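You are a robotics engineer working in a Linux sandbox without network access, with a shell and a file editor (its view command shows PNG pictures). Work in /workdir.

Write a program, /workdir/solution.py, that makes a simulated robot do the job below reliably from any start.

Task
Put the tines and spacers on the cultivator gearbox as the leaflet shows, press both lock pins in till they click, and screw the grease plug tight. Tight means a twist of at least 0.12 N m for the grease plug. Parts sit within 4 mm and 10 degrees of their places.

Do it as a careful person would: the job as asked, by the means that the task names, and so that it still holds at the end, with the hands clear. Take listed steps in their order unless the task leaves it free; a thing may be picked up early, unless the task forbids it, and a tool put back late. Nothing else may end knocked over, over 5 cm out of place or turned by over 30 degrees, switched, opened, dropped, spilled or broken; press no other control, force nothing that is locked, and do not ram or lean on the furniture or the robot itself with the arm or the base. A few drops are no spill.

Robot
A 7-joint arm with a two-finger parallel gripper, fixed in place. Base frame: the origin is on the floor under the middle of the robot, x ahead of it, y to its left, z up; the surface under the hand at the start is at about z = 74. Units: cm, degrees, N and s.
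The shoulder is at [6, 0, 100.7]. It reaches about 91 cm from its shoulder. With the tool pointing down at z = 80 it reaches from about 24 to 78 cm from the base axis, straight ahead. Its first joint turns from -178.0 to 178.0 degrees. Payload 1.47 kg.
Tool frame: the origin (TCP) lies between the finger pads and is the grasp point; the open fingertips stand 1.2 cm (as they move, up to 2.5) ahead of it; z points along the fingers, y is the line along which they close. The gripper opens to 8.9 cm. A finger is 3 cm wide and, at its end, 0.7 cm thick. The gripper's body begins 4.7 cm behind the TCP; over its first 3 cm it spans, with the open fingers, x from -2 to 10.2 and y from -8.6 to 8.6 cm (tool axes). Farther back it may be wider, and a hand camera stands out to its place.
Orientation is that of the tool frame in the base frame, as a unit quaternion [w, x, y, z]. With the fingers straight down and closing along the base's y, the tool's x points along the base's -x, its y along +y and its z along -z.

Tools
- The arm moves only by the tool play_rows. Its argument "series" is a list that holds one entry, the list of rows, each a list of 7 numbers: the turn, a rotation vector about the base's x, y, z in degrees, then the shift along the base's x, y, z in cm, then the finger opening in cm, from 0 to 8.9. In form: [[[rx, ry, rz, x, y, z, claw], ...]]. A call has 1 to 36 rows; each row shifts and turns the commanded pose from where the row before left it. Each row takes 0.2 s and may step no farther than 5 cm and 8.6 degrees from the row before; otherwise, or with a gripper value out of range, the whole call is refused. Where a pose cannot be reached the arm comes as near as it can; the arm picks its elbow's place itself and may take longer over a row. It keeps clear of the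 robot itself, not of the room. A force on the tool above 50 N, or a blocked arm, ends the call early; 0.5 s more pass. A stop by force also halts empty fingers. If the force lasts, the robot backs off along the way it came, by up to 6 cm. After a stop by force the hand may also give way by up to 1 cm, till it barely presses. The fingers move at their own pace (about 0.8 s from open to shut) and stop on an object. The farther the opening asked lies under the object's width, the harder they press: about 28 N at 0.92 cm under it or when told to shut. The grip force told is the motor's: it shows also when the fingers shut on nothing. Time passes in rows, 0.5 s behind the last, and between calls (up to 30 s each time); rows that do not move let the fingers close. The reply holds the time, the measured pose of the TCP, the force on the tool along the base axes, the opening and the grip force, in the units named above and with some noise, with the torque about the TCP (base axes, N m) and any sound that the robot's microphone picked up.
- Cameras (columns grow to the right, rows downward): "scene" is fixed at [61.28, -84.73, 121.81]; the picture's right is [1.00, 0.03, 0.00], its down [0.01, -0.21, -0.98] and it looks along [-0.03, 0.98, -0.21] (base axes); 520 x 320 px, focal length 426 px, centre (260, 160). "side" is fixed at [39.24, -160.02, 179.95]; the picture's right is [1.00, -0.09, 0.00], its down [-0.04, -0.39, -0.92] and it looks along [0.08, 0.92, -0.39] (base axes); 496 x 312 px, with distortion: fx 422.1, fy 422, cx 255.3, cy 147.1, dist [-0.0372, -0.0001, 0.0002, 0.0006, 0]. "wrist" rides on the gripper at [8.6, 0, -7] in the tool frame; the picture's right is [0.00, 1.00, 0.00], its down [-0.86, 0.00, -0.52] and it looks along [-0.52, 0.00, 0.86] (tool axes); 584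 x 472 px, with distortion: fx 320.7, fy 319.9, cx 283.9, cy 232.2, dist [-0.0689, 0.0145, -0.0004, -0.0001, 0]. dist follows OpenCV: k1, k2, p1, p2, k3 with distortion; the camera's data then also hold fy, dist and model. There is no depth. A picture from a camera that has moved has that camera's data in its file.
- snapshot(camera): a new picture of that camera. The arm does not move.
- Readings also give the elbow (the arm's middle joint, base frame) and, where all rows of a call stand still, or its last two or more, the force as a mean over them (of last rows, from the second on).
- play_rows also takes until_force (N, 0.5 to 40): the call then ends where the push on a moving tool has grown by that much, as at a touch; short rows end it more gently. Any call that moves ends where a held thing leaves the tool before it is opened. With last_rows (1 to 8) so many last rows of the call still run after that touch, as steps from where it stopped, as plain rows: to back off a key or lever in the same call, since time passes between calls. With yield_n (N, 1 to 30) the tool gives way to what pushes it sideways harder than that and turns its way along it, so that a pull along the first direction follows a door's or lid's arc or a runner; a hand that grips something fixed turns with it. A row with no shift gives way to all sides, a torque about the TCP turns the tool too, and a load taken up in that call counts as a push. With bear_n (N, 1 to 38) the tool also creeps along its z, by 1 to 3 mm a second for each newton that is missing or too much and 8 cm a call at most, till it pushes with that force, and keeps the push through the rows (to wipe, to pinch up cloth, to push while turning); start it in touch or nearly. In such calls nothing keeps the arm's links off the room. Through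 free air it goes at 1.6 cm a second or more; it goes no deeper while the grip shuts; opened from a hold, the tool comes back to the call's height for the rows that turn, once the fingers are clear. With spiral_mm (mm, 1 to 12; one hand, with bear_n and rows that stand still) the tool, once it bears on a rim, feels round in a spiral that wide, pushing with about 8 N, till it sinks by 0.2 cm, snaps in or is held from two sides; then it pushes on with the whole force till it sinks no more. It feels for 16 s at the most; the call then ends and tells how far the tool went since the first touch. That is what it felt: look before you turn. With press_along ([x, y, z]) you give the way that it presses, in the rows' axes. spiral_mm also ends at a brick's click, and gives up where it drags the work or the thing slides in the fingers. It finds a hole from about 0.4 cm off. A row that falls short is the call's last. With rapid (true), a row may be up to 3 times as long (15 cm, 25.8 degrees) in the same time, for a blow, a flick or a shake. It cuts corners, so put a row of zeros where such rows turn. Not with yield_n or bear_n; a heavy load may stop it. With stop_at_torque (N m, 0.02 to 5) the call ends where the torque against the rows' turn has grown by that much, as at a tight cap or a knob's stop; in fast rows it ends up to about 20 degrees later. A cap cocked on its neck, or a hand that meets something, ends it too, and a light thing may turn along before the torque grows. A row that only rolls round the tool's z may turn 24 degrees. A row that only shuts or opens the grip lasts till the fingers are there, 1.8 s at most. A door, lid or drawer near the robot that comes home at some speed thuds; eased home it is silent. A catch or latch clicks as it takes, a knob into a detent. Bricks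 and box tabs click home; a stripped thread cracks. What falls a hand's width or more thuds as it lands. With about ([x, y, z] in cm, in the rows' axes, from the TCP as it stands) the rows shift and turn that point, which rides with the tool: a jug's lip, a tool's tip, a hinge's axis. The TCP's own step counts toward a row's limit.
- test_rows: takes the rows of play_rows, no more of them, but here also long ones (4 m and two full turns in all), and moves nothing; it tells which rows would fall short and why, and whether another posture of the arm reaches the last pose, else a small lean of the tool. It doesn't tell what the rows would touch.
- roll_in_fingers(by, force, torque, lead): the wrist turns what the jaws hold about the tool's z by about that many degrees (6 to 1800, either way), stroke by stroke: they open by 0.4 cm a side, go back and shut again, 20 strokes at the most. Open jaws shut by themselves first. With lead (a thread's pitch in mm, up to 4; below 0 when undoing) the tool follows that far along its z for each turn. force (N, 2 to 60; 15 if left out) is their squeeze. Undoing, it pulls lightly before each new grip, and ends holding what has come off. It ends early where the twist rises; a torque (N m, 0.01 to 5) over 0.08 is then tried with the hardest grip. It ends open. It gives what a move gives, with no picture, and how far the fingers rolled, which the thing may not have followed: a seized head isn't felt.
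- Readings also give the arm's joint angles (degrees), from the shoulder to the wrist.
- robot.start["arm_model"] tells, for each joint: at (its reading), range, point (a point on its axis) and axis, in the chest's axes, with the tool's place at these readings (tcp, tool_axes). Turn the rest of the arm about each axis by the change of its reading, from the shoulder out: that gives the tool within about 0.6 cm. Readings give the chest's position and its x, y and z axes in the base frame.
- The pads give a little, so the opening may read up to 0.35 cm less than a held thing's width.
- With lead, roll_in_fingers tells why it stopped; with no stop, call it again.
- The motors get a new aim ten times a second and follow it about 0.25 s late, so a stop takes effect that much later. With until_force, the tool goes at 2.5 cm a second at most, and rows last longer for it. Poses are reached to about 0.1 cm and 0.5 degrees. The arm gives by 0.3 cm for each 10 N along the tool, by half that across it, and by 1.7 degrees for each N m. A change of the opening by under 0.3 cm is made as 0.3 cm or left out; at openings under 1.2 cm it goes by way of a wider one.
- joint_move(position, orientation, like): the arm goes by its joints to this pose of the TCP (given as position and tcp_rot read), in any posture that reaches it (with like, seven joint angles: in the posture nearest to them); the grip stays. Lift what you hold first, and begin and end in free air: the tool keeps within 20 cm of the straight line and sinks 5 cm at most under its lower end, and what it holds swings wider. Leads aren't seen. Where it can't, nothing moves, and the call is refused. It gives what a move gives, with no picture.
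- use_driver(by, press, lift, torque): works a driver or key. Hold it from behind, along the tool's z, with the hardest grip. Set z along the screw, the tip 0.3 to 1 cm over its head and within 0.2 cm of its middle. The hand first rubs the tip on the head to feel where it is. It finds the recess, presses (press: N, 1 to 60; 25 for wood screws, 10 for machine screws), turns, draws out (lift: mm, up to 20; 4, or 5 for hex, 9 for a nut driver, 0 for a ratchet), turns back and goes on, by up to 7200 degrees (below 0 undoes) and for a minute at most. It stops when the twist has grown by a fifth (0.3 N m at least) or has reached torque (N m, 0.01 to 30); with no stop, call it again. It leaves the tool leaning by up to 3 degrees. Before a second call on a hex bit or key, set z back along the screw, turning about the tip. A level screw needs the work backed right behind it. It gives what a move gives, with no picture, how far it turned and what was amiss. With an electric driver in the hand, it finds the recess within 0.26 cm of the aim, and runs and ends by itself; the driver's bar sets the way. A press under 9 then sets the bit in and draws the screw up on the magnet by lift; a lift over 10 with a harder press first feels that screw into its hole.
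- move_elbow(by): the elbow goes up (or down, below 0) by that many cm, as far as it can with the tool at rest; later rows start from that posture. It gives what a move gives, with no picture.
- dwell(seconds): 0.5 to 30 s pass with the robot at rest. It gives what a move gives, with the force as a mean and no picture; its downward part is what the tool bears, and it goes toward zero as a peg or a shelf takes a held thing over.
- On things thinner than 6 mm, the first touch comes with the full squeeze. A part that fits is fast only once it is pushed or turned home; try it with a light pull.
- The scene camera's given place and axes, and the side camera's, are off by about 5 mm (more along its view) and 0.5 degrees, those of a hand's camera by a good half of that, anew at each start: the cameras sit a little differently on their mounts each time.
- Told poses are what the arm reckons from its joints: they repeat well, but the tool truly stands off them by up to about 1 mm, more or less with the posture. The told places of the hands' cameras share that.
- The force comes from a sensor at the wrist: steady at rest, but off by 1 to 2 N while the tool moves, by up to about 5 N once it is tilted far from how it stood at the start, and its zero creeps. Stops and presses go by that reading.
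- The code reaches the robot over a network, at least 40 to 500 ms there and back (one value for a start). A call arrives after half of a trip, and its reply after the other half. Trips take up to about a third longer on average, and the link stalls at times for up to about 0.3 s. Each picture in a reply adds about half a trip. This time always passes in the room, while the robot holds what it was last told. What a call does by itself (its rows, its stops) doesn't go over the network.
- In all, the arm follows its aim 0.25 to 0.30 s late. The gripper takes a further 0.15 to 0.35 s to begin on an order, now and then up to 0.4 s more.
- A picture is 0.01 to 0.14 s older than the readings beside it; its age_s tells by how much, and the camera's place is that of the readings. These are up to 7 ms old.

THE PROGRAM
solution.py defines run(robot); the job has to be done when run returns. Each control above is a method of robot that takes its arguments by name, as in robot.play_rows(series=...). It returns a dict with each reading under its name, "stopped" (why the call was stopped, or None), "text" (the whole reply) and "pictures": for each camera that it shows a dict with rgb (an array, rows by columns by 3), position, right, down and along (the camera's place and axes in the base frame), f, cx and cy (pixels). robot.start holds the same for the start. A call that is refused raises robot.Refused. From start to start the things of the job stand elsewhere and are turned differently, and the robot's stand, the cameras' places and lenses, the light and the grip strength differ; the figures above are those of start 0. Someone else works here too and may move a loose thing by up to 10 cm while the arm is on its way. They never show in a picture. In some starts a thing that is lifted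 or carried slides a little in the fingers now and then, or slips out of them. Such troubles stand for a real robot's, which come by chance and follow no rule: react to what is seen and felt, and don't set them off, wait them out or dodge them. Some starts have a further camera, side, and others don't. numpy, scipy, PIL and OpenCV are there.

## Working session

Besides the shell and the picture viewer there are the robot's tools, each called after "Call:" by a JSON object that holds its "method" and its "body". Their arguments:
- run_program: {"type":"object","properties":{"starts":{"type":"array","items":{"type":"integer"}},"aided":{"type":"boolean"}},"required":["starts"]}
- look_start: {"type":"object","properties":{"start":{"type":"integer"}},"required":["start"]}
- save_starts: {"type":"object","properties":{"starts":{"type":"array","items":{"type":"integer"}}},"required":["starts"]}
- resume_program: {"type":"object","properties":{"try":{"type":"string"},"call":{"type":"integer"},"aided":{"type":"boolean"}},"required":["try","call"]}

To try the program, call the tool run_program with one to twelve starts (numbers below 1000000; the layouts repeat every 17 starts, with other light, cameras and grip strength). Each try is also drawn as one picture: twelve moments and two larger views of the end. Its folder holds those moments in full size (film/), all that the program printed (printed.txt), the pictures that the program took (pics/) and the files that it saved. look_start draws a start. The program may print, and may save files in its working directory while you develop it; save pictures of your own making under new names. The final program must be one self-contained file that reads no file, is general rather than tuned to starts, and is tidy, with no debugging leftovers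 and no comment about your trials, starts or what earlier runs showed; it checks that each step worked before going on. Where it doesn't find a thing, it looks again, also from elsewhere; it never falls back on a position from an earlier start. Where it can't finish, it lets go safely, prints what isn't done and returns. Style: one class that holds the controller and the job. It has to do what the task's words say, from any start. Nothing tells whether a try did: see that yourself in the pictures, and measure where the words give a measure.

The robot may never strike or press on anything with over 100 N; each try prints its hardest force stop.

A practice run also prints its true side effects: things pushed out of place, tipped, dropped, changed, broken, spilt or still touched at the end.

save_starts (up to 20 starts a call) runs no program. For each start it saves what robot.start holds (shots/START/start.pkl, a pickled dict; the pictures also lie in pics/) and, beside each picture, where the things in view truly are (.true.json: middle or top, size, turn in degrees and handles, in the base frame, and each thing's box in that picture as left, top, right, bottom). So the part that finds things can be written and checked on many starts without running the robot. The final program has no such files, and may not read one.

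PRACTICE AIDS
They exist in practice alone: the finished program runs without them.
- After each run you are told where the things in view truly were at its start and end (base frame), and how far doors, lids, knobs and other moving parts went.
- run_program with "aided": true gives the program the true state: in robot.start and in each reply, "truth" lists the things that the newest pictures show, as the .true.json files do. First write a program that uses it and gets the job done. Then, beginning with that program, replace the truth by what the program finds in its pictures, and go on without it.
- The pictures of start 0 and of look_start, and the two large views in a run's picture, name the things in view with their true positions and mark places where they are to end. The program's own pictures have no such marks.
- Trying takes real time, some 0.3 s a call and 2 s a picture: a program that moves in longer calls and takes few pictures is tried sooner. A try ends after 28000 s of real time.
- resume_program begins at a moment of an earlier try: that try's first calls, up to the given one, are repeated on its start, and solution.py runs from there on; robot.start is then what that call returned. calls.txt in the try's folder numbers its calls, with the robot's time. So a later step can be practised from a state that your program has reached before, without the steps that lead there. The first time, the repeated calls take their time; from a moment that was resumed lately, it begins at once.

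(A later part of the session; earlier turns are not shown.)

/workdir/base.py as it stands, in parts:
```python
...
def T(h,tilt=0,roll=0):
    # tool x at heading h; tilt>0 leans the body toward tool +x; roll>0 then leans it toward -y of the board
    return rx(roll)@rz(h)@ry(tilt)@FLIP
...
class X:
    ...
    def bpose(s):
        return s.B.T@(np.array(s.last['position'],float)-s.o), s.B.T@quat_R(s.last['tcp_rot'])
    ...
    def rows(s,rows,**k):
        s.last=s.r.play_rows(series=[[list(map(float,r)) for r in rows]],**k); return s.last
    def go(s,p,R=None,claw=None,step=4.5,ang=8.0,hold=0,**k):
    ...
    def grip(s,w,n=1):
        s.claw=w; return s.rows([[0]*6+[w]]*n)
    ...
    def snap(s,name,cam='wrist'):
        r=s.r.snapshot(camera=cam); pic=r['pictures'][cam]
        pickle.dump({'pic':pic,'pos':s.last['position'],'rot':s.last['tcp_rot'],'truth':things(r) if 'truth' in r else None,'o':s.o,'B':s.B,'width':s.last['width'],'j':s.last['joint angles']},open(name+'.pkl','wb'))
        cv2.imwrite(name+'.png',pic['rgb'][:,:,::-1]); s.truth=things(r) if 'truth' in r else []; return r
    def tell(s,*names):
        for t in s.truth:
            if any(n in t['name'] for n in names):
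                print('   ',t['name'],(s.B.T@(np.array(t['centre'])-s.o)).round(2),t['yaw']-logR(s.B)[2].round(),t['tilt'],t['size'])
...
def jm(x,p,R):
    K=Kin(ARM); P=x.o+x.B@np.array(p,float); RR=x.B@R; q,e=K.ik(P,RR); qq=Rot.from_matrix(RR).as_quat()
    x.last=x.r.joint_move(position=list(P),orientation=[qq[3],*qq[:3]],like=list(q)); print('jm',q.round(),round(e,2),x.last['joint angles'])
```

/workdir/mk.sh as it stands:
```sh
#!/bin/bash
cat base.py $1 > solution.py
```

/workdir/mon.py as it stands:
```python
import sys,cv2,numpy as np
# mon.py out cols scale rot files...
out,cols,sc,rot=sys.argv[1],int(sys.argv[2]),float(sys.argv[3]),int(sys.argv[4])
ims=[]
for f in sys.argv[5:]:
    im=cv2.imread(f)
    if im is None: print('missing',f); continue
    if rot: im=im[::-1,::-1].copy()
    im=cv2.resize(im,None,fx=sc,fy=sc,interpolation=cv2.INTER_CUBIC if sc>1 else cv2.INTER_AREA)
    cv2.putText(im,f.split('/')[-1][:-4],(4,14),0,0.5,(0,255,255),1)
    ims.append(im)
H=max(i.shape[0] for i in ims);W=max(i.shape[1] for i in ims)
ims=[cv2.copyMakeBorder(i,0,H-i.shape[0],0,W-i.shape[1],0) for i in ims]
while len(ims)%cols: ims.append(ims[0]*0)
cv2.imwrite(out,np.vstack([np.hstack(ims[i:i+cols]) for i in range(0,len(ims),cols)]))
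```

Call:
{"method": "resume_program", "body": {"try": "006_start9", "call": 117, "aided": true}}

```text
start 9: the program ran to its end; ended at 216 s after 44 calls; force stops 0; side effects: none; picture: runs/008_start9/film.png
truly, at the start (base frame, cm): dust cap middle [14.9, 41.1, 77.3], turned -135.0 degrees; short spacer middle [10.7, 45.3, 76.3], turned -135.0 degrees; star tine middle [19.4, 58.3, 82.7], turned 45.0 degrees; long spacer middle [5.9, 50.0, 76.3], turned -135.0 degrees; star tine middle [13.0, 64.7, 82.7], turned 45.0 degrees; end collar middle [1.2, 54.7, 76.7], turned -135.0 degrees; dust cap middle [41.1, 14.9, 77.3], turned -135.0 degrees; short spacer middle [45.3, 10.7, 76.3], turned -135.0 degrees; star tine middle [58.3, 19.4, 82.7], turned 45.0 degrees; long spacer middle [50.0, 5.9, 76.3], turned -135.0 degrees; star tine middle [64.7, 13.0, 82.7], turned 45.0 degrees; end collar middle [54.7, 1.2, 76.7], turned -135.0 degrees; lock pin middle [29.1, 21.2, 75.6], turned 27.0 degrees; grease plug middle [38.9, 20.9, 76.1], turned 22.0 degrees; cultivator gearbox middle [38.2, 38.2, 83.6], turned -45.0 degrees
truly, at the end (base frame, cm): dust cap middle [14.9, 41.1, 77.3], turned -135.0 degrees; short spacer middle [10.7, 45.3, 76.3], turned -135.0 degrees; star tine middle [19.4, 58.3, 82.7], turned 45.0 degrees; long spacer middle [5.9, 50.0, 76.3], turned -135.0 degrees; star tine middle [13.0, 64.7, 82.7], turned 45.0 degrees; end collar middle [1.2, 54.7, 76.7], turned -135.0 degrees; dust cap middle [39.7, 34.6, 85.9], turned 45.0 degrees; star tine middle [42.1, 32.2, 85.9], turned -139.0 degrees; star tine middle [45.9, 28.4, 85.9], turned -136.0 degrees; lock pin middle [17.2, 31.5, 75.6], turned 79.0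 degrees; grease plug middle [38.9, 20.9, 76.1], turned 22.0 degrees; cultivator gearbox middle [38.2, 38.2, 83.6], turned -45.0 degrees; tine kit board middle [35.7, 35.7, 78.3], turned -45.0 degrees
s on the row's line, as far along as the tool got
in t 188.8 p [17.6  -1.14 15.13] lean [22.5 38.9] h -30.1 F [-0.1  0.4  0.8] T [-0.02 -0.06 -0.01] w 1.27 22.4 j [ 20  12  -9 121  54  64  54] D 40.8 stopped in row 16: the force on the tool changed by as much as was asked; the commanded pose now lies on the row's line, as far along as the tool got
       ["stopped in row 16: the force on the tool changed by as much as was asked; the commanded pose now lies on the row's line, as far along as the tool got"]
tip [15.58961616  0.02269079 10.97025626]
    lock pin [-10.11 -18.06   0.6 ] 124.0 90 [1.3, 1.3, 4.1]
    lock pin [15.56 -0.03 12.9 ] -16.0 1 [1.3, 1.3, 4.1]
    lock pin [-10.11 -18.06   0.6 ] 124.0 90 [1.3, 1.3, 4.1]
    lock pin [15.7   0.11 13.  ] -16.0 7 [1.3, 1.3, 4.1]
    lock pin [-10.11 -18.06   0.6 ] 124.0 90 [1.3, 1.3, 4.1]
    lock pin [15.7   0.11 13.  ] -16.0 7 [1.3, 1.3, 4.1]
STOP stopped in row 12: the force on the tool changed by as much as was asked; the commanded pose now lies on the row's line, as far along as the tool got
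touch t 197.4 p [16.7   0.04 17.34] lean [-0.1  7.9] h -0.2 F [0.  0.  0.7] T [ 0.01 -0.03  0.01] w 0.0 23.1 j [ 31  10  -4 112   9  61  68] D 46.3 stopped in row 12: the force on the tool changed by as much as was asked; the commanded pose now lies on the row's line, as far along as the tool got
       ["stopped in row 12: the force on the tool changed by as much as was asked; the commanded pose now lies on the row's line, as far along as the tool got"]
tip [15.57353903  0.03406337 15.02280965]
tip [15.59  0.05 15.02] [0.2, -0.1, 2.3]
       []
tip [15.59  0.13 15.  ] [0.0, -0.2, 5.3]
       []
tip [15.61  0.13 14.98] [0.3, -0.2, 6.4]
       []
tip [15.62  0.14 14.97] [-0.3, -0.5, 8.3]
       []
tip [15.67  0.18 14.9 ] [-1.1, -1.4, 11.2]
       []
tip [15.67  0.18 14.9 ] [-0.5, -1.1, 13.0]
       []
tip [15.68  0.18 14.89] [-0.5, -1.6, 13.9]
       []
tip [15.57  0.04 14.33] [-1.4, -2.5, 9.1]
       []
tip [15.57  0.03 14.32] [-2.8, -2.2, 11.5]
       []
tip [15.56  0.04 14.32] [-4.4, -3.2, 14.9]
       []
tip [15.57  0.04 14.32] [-5.3, -3.6, 16.5]
       []
tip [15.58  0.05 14.31] [-6.5, -4.3, 19.9]
       []
    lock pin [-10.11 -18.06   0.6 ] 124.0 90 [1.3, 1.3, 4.1]
    lock pin [15.63  0.18 12.3 ] -9.0 5 [1.3, 1.3, 4.1]
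SHORT [18.68318855  0.         20.01481829] [18.63 -0.03 18.93] reach 47.9
    lock pin [-10.11 -18.06   0.6 ] 124.0 90 [1.3, 1.3, 4.1]
    lock pin [15.49  0.04 12.3 ] -8.0 0 [1.3, 1.3, 4.1]
```

```bash
cd /workdir; R=runs/008_start9; cut -c1-170 $R/printed.txt | head -22; python3 mon.py v/a.png 3 1 0 $R/{pin_pre,pin_held,pin_over,pin_free2,press1,pin_done}.png
```

```text
jm [ 32. -25.  -0. 134.  -0.  71.  77.] 0.0 [33.4, -24.6, -1.0, 133.5, -0.5, 71.0, 77.9]
    lock pin [  5.59 -16.93   0.6 ] 72.0 90 [1.3, 1.3, 4.1]
STOP stopped in row 23: the force on the tool changed by as much as was asked; the commanded pose now lies on the row's line, as far along as the tool got
touch t 173.2 p [  3.61 -16.25   2.8 ] lean [-14.  -42.7] h -18.2 F [-0.3 -0.7  0.5] T [ 0.08 -0.06  0.07] w 2.95 0.1 j [ 36  20  31 136 -44  71 164] D 34.7 stopped in ro
[  3.58602237 -16.2788682    2.95842712]
       ["stopped in row 23: the force on the tool changed by as much as was asked; the commanded pose now lies on the row's line, as far along as the tool got"]
at t 175.2 p [  3.56 -16.18   2.97] lean [-14.1 -42.7] h -18.2 F [-0.3 -0.6  0.2] T [ 0.09 -0.04  0.07] w 2.95 0.1 j [ 36  19  31 135 -44  71 164] D 34.8 
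grip t 176.5 p [  3.56 -16.18   2.98] lean [-14.1 -42.8] h -18.2 F [-0.1 -0.4  0.3] T [ 0.08 -0.04  0.08] w 1.27 22.2 j [ 36  19  31 135 -44  71 164] D 34.8 
    lock pin [  5.66 -17.14   6.6 ] 69.0 90 [1.3, 1.3, 4.1]
over t 184.8 p [17.56 -1.19 16.38] lean [22.5 38.9] h -30.0 F [-0.1  0.2  0.3] T [-0.04 -0.03  0.02] w 1.27 23.3 j [ 20  10  -9 121  53  65  56] D 41.0 
    lock pin [-10.11 -18.06   0.6 ] 124.0 90 [1.3, 1.3, 4.1]
    lock pin [15.56 -0.03 14.2 ] -15.0 1 [1.3, 1.3, 4.1]
STOP stopped in row 16: the force on the tool changed by as much as was asked; the commanded pose now lies on the row's line, as far along as the tool got
in t 188.8 p [17.6  -1.14 15.13] lean [22.5 38.9] h -30.1 F [-0.1  0.4  0.8] T [-0.02 -0.06 -0.01] w 1.27 22.4 j [ 20  12  -9 121  54  64  54] D 40.8 stopped in row 16: t
       ["stopped in row 16: the force on the tool changed by as much as was asked; the commanded pose now lies on the row's line, as far along as the tool got"]
tip [15.58961616  0.02269079 10.97025626]
    lock pin [-10.11 -18.06   0.6 ] 124.0 90 [1.3, 1.3, 4.1]
    lock pin [15.56 -0.03 12.9 ] -16.0 1 [1.3, 1.3, 4.1]
    lock pin [-10.11 -18.06   0.6 ] 124.0 90 [1.3, 1.3, 4.1]
    lock pin [15.7   0.11 13.  ] -16.0 7 [1.3, 1.3, 4.1]
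    lock pin [-10.11 -18.06   0.6 ] 124.0 90 [1.3, 1.3, 4.1]
    lock pin [15.7   0.11 13.  ] -16.0 7 [1.3, 1.3, 4.1]
```

View /workdir/v/a.png

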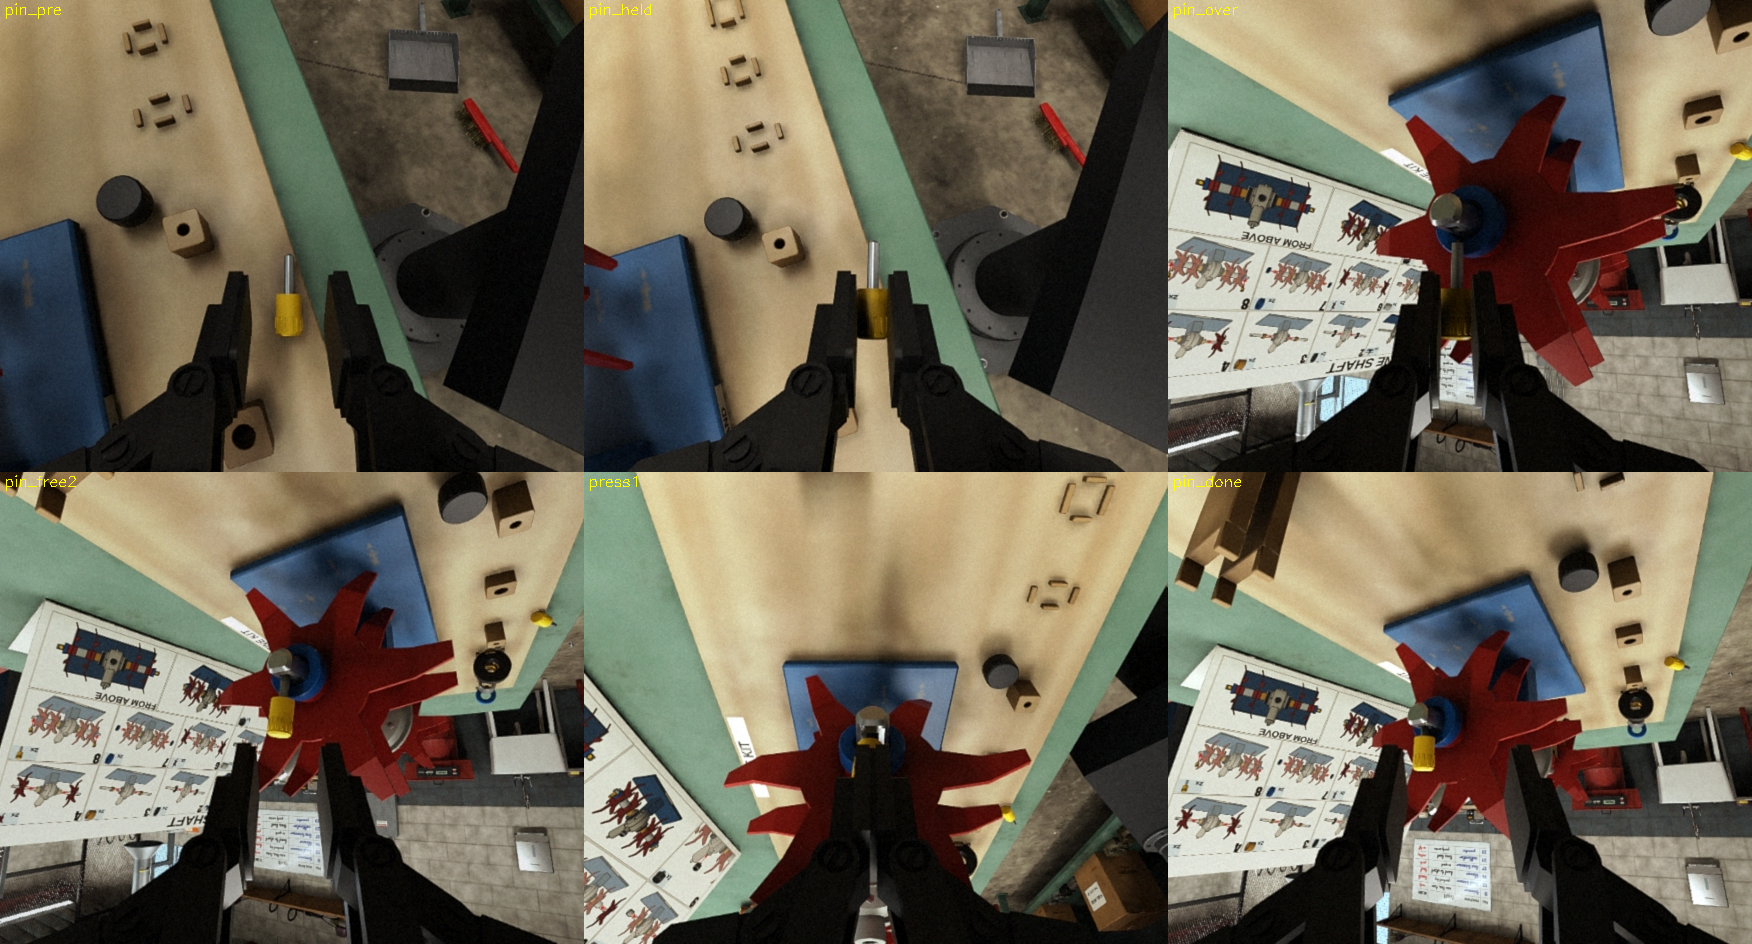

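```bash
cd /workdir; sed -n '132,145p' runs/008_start9/calls.txt; head -3 runs/008_start9/calls.txt; cat > e7.py <<'E'
def txt(x): print('      ',[l for l in x.last['text'].split('\n') if not any(l.startswith(k) for k in('time_s','position','tcp_rot','wrist_','width','grasp_f','joint','elbow','chest','truth'))],[k for k in x.last if k not in ('stopped', 'text', 'time_s', 'position', 'tcp_rot', 'wrist_force', 'wrist_torque', 'width', 'grasp_force', 'joint angles', 'elbow', "joints allow a turn about the tool's z of", 'chest position', 'chest axes', 'truth', 'pictures')])
def run(robot):
    x=X(robot,[38.18376618-1.06066,38.18376618-1.06066,75],-45); x.claw=0
    x.last=robot.dwell(seconds=0.5)
    R=T(0,8,0); gt=np.array([-0.8,0,2.45]); q=lambda z:np.array([15.55,0,11.7+z])-R@gt
    x.go(q(5),R,claw=0); x.grip(0); x.go(q(3.6),R)
    for i in range(22):
        x.rows([[0,0,0,0,0,-0.15,0]]); pp,RR=x.bpose(); print('tip',(pp+RR@gt).round(2),x.last['wrist_force'],end=''); txt(x)
        if x.last['wrist_force'][2]>38: break
    x.snap('press1'); x.tell('pin')
    x.rows([[0,0,0,0,0,1.5,0]]*3);  x.go([22,-6,17],T(-30,40),claw=4); x.snap('pin_done'); x.tell('pin')
    x.go([20,-12,20],T(0,0)); jm(x,[14,-12,26],T(-20,0)); x.go([16,-8,15],T(-60,35),claw=8); x.snap('pin_done2')
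E
./mk.sh e7.py
```

```text
132 184.8 s play_rows
133 184.9 s snapshot
134 188.8 s play_rows
135 188.9 s snapshot
136 190.0 s play_rows
137 190.1 s snapshot
138 191.2 s play_rows
139 191.3 s snapshot
140 193.4 s play_rows
141 194.3 s play_rows
142 194.4 s snapshot
143 197.4 s play_rows
144 198.2 s play_rows
145 199.1 s play_rows
1 6.6 s play_rows
2 8.1 s play_rows
3 9.5 s play_rows
```

Call:
{"method": "resume_program", "body": {"try": "008_start9", "call": 139, "aided": true}}

```text
start 9: the program ran to its end; ended at 221 s after 34 calls; force stops 0; side effects: none; picture: runs/009_start9/film.png
truly, at the start (base frame, cm): dust cap middle [14.9, 41.1, 77.3], turned -135.0 degrees; short spacer middle [10.7, 45.3, 76.3], turned -135.0 degrees; star tine middle [19.4, 58.3, 82.7], turned 45.0 degrees; long spacer middle [5.9, 50.0, 76.3], turned -135.0 degrees; star tine middle [13.0, 64.7, 82.7], turned 45.0 degrees; end collar middle [1.2, 54.7, 76.7], turned -135.0 degrees; dust cap middle [41.1, 14.9, 77.3], turned -135.0 degrees; short spacer middle [45.3, 10.7, 76.3], turned -135.0 degrees; star tine middle [58.3, 19.4, 82.7], turned 45.0 degrees; long spacer middle [50.0, 5.9, 76.3], turned -135.0 degrees; star tine middle [64.7, 13.0, 82.7], turned 45.0 degrees; end collar middle [54.7, 1.2, 76.7], turned -135.0 degrees; lock pin middle [29.1, 21.2, 75.6], turned 27.0 degrees; grease plug middle [38.9, 20.9, 76.1], turned 22.0 degrees; cultivator gearbox middle [38.2, 38.2, 83.6], turned -45.0 degrees
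truly, at the end (base frame, cm): dust cap middle [14.9, 41.1, 77.3], turned -135.0 degrees; short spacer middle [10.6, 45.3, 76.3], turned -135.0 degrees; star tine middle [19.4, 58.3, 82.7], turned 45.0 degrees; long spacer middle [5.9, 50.1, 76.3], turned -135.0 degrees; star tine middle [13.0, 64.7, 82.7], turned 45.0 degrees; end collar middle [1.2, 54.7, 76.7], turned -135.0 degrees; dust cap middle [39.7, 34.6, 85.9], turned 45.0 degrees; star tine middle [42.1, 32.2, 85.9], turned 31.0 degrees; long spacer middle [44.0, 30.3, 85.9], turned 45.0 degrees; star tine middle [45.9, 28.4, 85.9], turned -143.0 degrees; end collar middle [47.3, 27.1, 85.9], turned 47.0 degrees; lock pin middle [34.3, 18.3, 75.7], turned 28.0 degrees; grease plug middle [38.9, 20.9, 76.1], turned 22.0 degrees; cultivator gearbox middle [38.2, 38.2, 83.6], turned -45.0 degrees; tine kit board middle [35.7, 35.7, 78.3], turned -45.0 degrees
tip [15.51 -0.03 15.17] [0.1, -0.1, -0.2]       [] []
tip [15.54 -0.01 14.94] [-0.3, -0.3, -0.1]       [] []
tip [15.51 -0.03 14.84] [-0.4, -0.3, 0.1]       [] []
tip [15.52 -0.01 14.66] [-0.1, -0.2, 0.2]       [] []
tip [15.51 -0.03 14.52] [-0.2, 0.0, 0.4]       [] []
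tip [15.54  0.   14.41] [-0.1, 0.1, 0.1]       [] []
tip [15.52  0.01 14.17] [0.0, 0.1, 0.1]       [] []
tip [15.52  0.   14.06] [0.0, -0.1, 0.3]       [] []
tip [15.53 -0.01 13.95] [-0.1, -0.1, 0.1]       [] []
tip [15.52  0.01 13.74] [-0.2, 0.0, 0.3]       [] []
tip [15.54  0.   13.62] [0.1, 0.1, 0.0]       [] []
tip [15.52  0.   13.51] [0.2, 0.1, 0.0]       [] []
tip [15.54  0.01 13.3 ] [-0.2, -0.1, 0.2]       [] []
tip [15.55  0.01 13.2 ] [-0.5, 0.0, 0.4]       [] []
tip [15.54  0.03 13.02] [-0.2, 0.1, 0.1]       [] []
tip [15.55  0.01 12.87] [-0.2, -0.1, 0.3]       [] []
tip [15.58  0.03 12.71] [-0.2, 0.2, -0.1]       [] []
tip [15.56  0.04 12.59] [-0.2, 0.2, 0.4]       [] []
tip [15.57  0.03 12.41] [-0.1, 0.1, 0.1]       [] []
tip [15.55  0.   12.27] [-0.4, 0.2, 0.1]       [] []
tip [15.56 -0.02 12.16] [-0.4, -0.1, 0.0]       [] []
tip [15.55  0.   11.94] [-0.4, 0.1, 0.2]       [] []
    lock pin [-10.11 -18.06   0.6 ] 124.0 90 [1.3, 1.3, 4.1]
    lock pin [ 11.31 -15.31   0.7 ] 73.0 90 [1.3, 1.3, 4.1]
    lock pin [-10.11 -18.06   0.6 ] 124.0 90 [1.3, 1.3, 4.1]
    lock pin [ 11.31 -15.31   0.7 ] 73.0 90 [1.3, 1.3, 4.1]
jm [ 30. -20.  -0. 130.  -0.  70.  95.] 0.0 [29.8, -19.8, 0.3, 129.7, -0.2, 69.9, 95.4]
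```

```bash
cd /workdir; R=runs/009_start9; ls $R $R/film $R/pics | head -70; sed -n '132,146p' $R/calls.txt; head -5 $R/printed.txt
```

```text
runs/009_start9:
calls.txt
film
film.png
pics
pin_done.pkl
pin_done.png
pin_done2.pkl
pin_done2.png
press1.pkl
press1.png
printed.txt
solution.py

runs/009_start9/film:
00_157s.png
01_167s.png
02_167s.png
03_177s.png
04_187s.png
05_187s.png
06_197s.png
07_197s.png
08_208s.png
09_219s.png
10_219s.png
11_221s.png

runs/009_start9/pics:
169_wrist.json
169_wrist.png
198_wrist.json
198_wrist.png
201_wrist.json
201_wrist.png
206_wrist.json
206_wrist.png
132 183.6 s play_rows
133 183.7 s snapshot
134 185.2 s play_rows
135 185.3 s snapshot
136 186.6 s play_rows
137 186.7 s snapshot
138 188.6 s play_rows
139 188.7 s snapshot
140 189.8 s dwell
141 191.7 s play_rows
142 192.5 s play_rows
143 193.3 s play_rows
144 194.2 s play_rows
145 195.0 s play_rows
146 195.8 s play_rows
tip [15.51 -0.03 15.17] [0.1, -0.1, -0.2]       [] []
tip [15.54 -0.01 14.94] [-0.3, -0.3, -0.1]       [] []
tip [15.51 -0.03 14.84] [-0.4, -0.3, 0.1]       [] []
tip [15.52 -0.01 14.66] [-0.1, -0.2, 0.2]       [] []
tip [15.51 -0.03 14.52] [-0.2, 0.0, 0.4]       [] []
```

View /workdir/runs/009_start9/film.png

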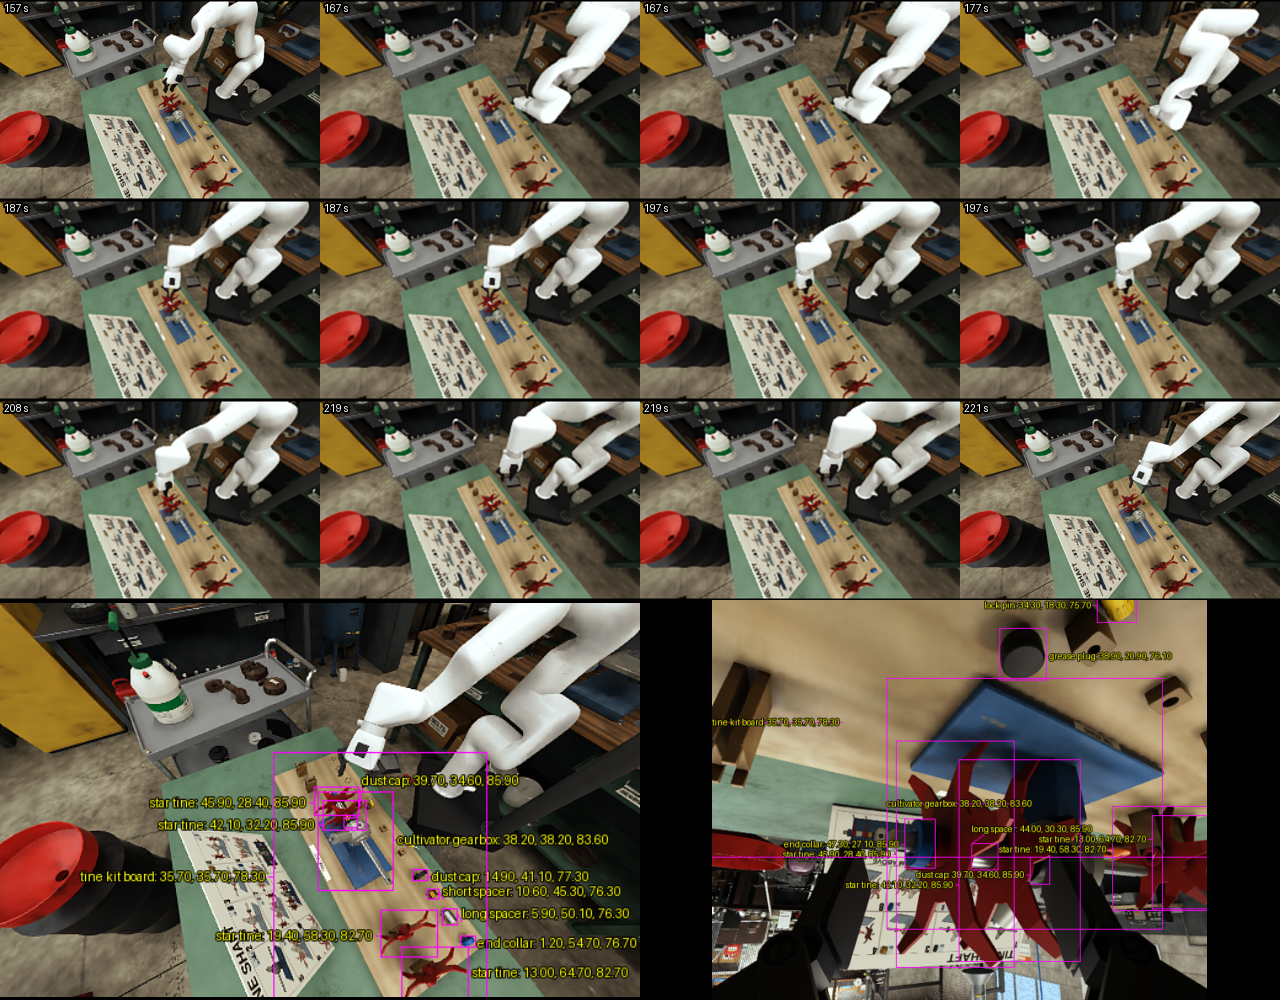

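```bash
cd /workdir; ls; cat base.py; cat mk.sh
```

```text
ba.py
base.py
crop.py
e1.py
e2.py
e3.py
e4.py
e5.py
e6.py
e7.py
geo.py
k1.py
mk.sh
mon.py
pics
runs
shots
solution.py
start0
tab.py
v
z1.py
import numpy as np, cv2, pickle, json
from scipy.spatial.transform import Rotation as Rot
np.set_printoptions(suppress=True,linewidth=200)
def quat_R(q): return Rot.from_quat([q[1],q[2],q[3],q[0]]).as_matrix()
def rz(a): return Rot.from_euler('z',a,degrees=True).as_matrix()
def ry(a): return Rot.from_euler('y',a,degrees=True).as_matrix()
def rx(a): return Rot.from_euler('x',a,degrees=True).as_matrix()
def rv(v): return Rot.from_rotvec(v,degrees=True).as_matrix()
def logR(R): return Rot.from_matrix(R).as_rotvec(degrees=True)
FLIP=np.diag([1.,-1,-1])
def T(h,tilt=0,roll=0):
    # tool x at heading h; tilt>0 leans the body toward tool +x; roll>0 then leans it toward -y of the board
    return rx(roll)@rz(h)@ry(tilt)@FLIP
def swing_twist(R):
    up=-R[:,2]; ax=np.cross([0,0,1],up); n=np.linalg.norm(ax)
    lean=ax/n*np.degrees(np.arctan2(n,up[2])) if n>1e-9 else np.zeros(3)
    x=rv(-lean)@R[:,0]
    return lean,np.degrees(np.arctan2(x[1],x[0]))
def tip(w): return np.sqrt(30.25-(w/2-0.9)**2)-2.99
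def things(r):
    t=r.get('truth'); return t['things'] if isinstance(t,dict) else t
def true_board(start):
    caps=[t for t in things(start) if t['name']=='dust cap']; yaw=caps[0]['yaw']+90
    o=np.mean([c['centre'] for c in caps],0)+rz(yaw)@[0,14.45,-2.3]
    b=np.round(rz(-yaw)@o); b[2]=75; b[1]-=1.5
    return rz(yaw)@b,yaw
class X:
    def __init__(s,robot,o=None,yaw=None):
        s.r=robot; s.last=robot.start; s.claw=robot.start['width']; s.n=0
        if o is None: o,yaw=true_board(robot.start)
        s.o=np.array(o,float); s.B=rz(yaw); s.sh=s.B.T@(np.array([6,0,100.7])-s.o); s.cmd=None
    def bpose(s):
        return s.B.T@(np.array(s.last['position'],float)-s.o), s.B.T@quat_R(s.last['tcp_rot'])
    def reach(s,p,R):
        w=np.array(p)-24.7*R[:,2]-s.sh; a=w@R[:,2]; q=np.sqrt(max(w@w-a*a,0))
        return np.hypot(a,q-7.6)
    def rows(s,rows,**k):
        s.last=s.r.play_rows(series=[[list(map(float,r)) for r in rows]],**k); return s.last
    def go(s,p,R=None,claw=None,step=4.5,ang=8.0,hold=0,**k):
        if claw is not None: s.claw=claw
        s.claw=min(s.claw,8.9)
        p0,R0=s.cmd or s.bpose(); p=np.array(p,float); R=R0 if R is None else R
        l0,h0=swing_twist(R0); l1,h1=swing_twist(R)
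        az=np.degrees(np.arctan2(p0[1]-s.sh[1],p0[0]-s.sh[0])); ref=az-s.last['joint angles'][6]
        h0=ref+(h0-ref+180)%360-180; h1=(h1+90)%360-90
        n=int(max(1,np.ceil(np.linalg.norm(p-p0)/step),np.ceil(np.hypot(np.linalg.norm(l1-l0),h1-h0)*1.05/ang)))
        rows=[]; Rp=R0
        for i in range(1,n+1):
            Rn=rv(l0+(l1-l0)*i/n)@rz(h0+(h1-h0)*i/n)@FLIP
            rows.append(list(s.B@logR(Rn@Rp.T))+list(s.B@(p-p0)/n)+[s.claw]); Rp=Rn
        rows+=[[0]*6+[s.claw]]*hold
        for i in range(0,len(rows),36):
            s.rows(rows[i:i+36],**k)
            if s.last['stopped']: print('STOP',s.last['stopped']); break
        pe,Re=s.bpose(); s.err=(pe-p,logR(Re@R.T))
        if np.linalg.norm(pe-p)>0.4 and not s.last['stopped'] and not k: print('SHORT',p,pe.round(2),'reach',s.reach(p,R).round(1))
        return s.last
    def grip(s,w,n=1):
        s.claw=w; return s.rows([[0]*6+[w]]*n)
    def show(s,tag=''):
        p,R=s.bpose(); l,h=swing_twist(R)
        print(tag,'t',s.last['time_s'],'p',p.round(2),'lean',l[:2].round(1),'h',round(h,1),'F',(s.B.T@s.last['wrist_force']).round(1),'T',(s.B.T@s.last['wrist_torque']).round(2),'w',s.last['width'],s.last['grasp_force'],'j',np.round(s.last['joint angles']).astype(int),'D',s.reach(p,R).round(1),s.last['stopped'] or '')
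    def snap(s,name,cam='wrist'):
        r=s.r.snapshot(camera=cam); pic=r['pictures'][cam]
        pickle.dump({'pic':pic,'pos':s.last['position'],'rot':s.last['tcp_rot'],'truth':things(r) if 'truth' in r else None,'o':s.o,'B':s.B,'width':s.last['width'],'j':s.last['joint angles']},open(name+'.pkl','wb'))
        cv2.imwrite(name+'.png',pic['rgb'][:,:,::-1]); s.truth=things(r) if 'truth' in r else []; return r
    def tell(s,*names):
        for t in s.truth:
            if any(n in t['name'] for n in names):
                print('   ',t['name'],(s.B.T@(np.array(t['centre'])-s.o)).round(2),t['yaw']-logR(s.B)[2].round(),t['tilt'],t['size'])
class Kin:
    def __init__(s,start):
        m=start['arm_model']; s.at=np.array(m['at']); s.lim=np.array(m['range'])
        A=np.array(start['chest axes']).T; c=np.array(start['chest position'])
        s.pt=np.array(m['point'])@A.T+c; s.ax=np.array(m['axis'])@A.T; s.ax/=np.linalg.norm(s.ax,axis=1)[:,None]
        s.p0=A@m['tcp']+c; s.R0=Rot.from_matrix(A@np.array(m['tool_axes']).T).as_matrix()
    def fk(s,q):
        R=np.eye(3); t=np.zeros(3); P=[];W=[]
        for p,a,M in zip(s.pt,s.ax,rv(s.ax*(q-s.at)[:,None])):
            P.append(R@p+t); W.append(R@a); t=t+R@(p-M@p); R=R@M
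        return R@s.p0+t,R@s.R0,np.array(P),np.array(W)
    def ik(s,p,R,q=None,W8=np.array([0,.05,1,0,.5,0,0])):
        if q is None:
            az=np.degrees(np.arctan2(p[1],p[0]-6)); h=swing_twist(R)[1]
            q=np.array([az,20,0,90,0,40,(az-h+180)%360-180.])
        for it in range(60):
            pp,RR,P,W=s.fk(q); e=np.r_[p-pp,20*np.radians(logR(R@RR.T))]
            J=np.vstack([np.cross(W,pp-P).T,20*W.T])
            w=W8*1.0
            dq=np.linalg.solve(J.T@J+np.diag(w+2.0),J.T@e-w*np.radians(q))
            dq=np.degrees(dq); dq*=min(1,20/np.abs(dq).max()); q=np.clip(q+dq,s.lim[:,0]+2,s.lim[:,1]-2)
            if np.abs(dq).max()<0.05: break
        return q,np.linalg.norm(e)
ARM={'arm_model': {'at': [50.79, 0.17, 2.75, 83.49, 0.02, 96.36, -126.33], 'range': [[-175.0, 175.0], [-116.0, 118.0], [-175.0, 175.0], [-3.0, 181.0], [-175.0, 175.0], [-95.0, 178.0], [-175.0, 175.0]], 'point': [[6.0, 0.0, 0.0], [6.0, 0.0, 0.0], [6.05, 0.07, 29.3], [9.17, 4.29, 29.28], [28.89, 30.98, 40.77], [28.89, 30.98, 40.77], [33.4, 37.09, 31.07]], 'axis': [[0.0, 0.0, 1.0], [-0.7749, 0.6321, 0.0], [0.0019, 0.0023, 1.0], [-0.8043, 0.5942, 0.0001], [0.5906, 0.7994, 0.1104], [-0.8044, 0.5941, 0.0005], [-0.0006, 0.0, -1.0]], 'slides': [False, False, False, False, False, False, False], 'tcp': [33.39, 37.09, 16.09], 'tool_axes': [[-1.0, 0.0021, 0.0006], [0.0021, 1.0, 0.0], [-0.0006, 0.0, -1.0]]}, 'chest axes': [[1.0, 0.0004, 0.0], [-0.0004, 1.0, 0.0], [0.0, 0.0, 1.0]], 'chest position': [0.0, 0.0, 100.7]}

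def jm(x,p,R):
    K=Kin(ARM); P=x.o+x.B@np.array(p,float); RR=x.B@R; q,e=K.ik(P,RR); qq=Rot.from_matrix(RR).as_quat()
    x.last=x.r.joint_move(position=list(P),orientation=[qq[3],*qq[:3]],like=list(q)); print('jm',q.round(),round(e,2),x.last['joint angles'])
#!/bin/bash
cat base.py $1 > solution.py
```

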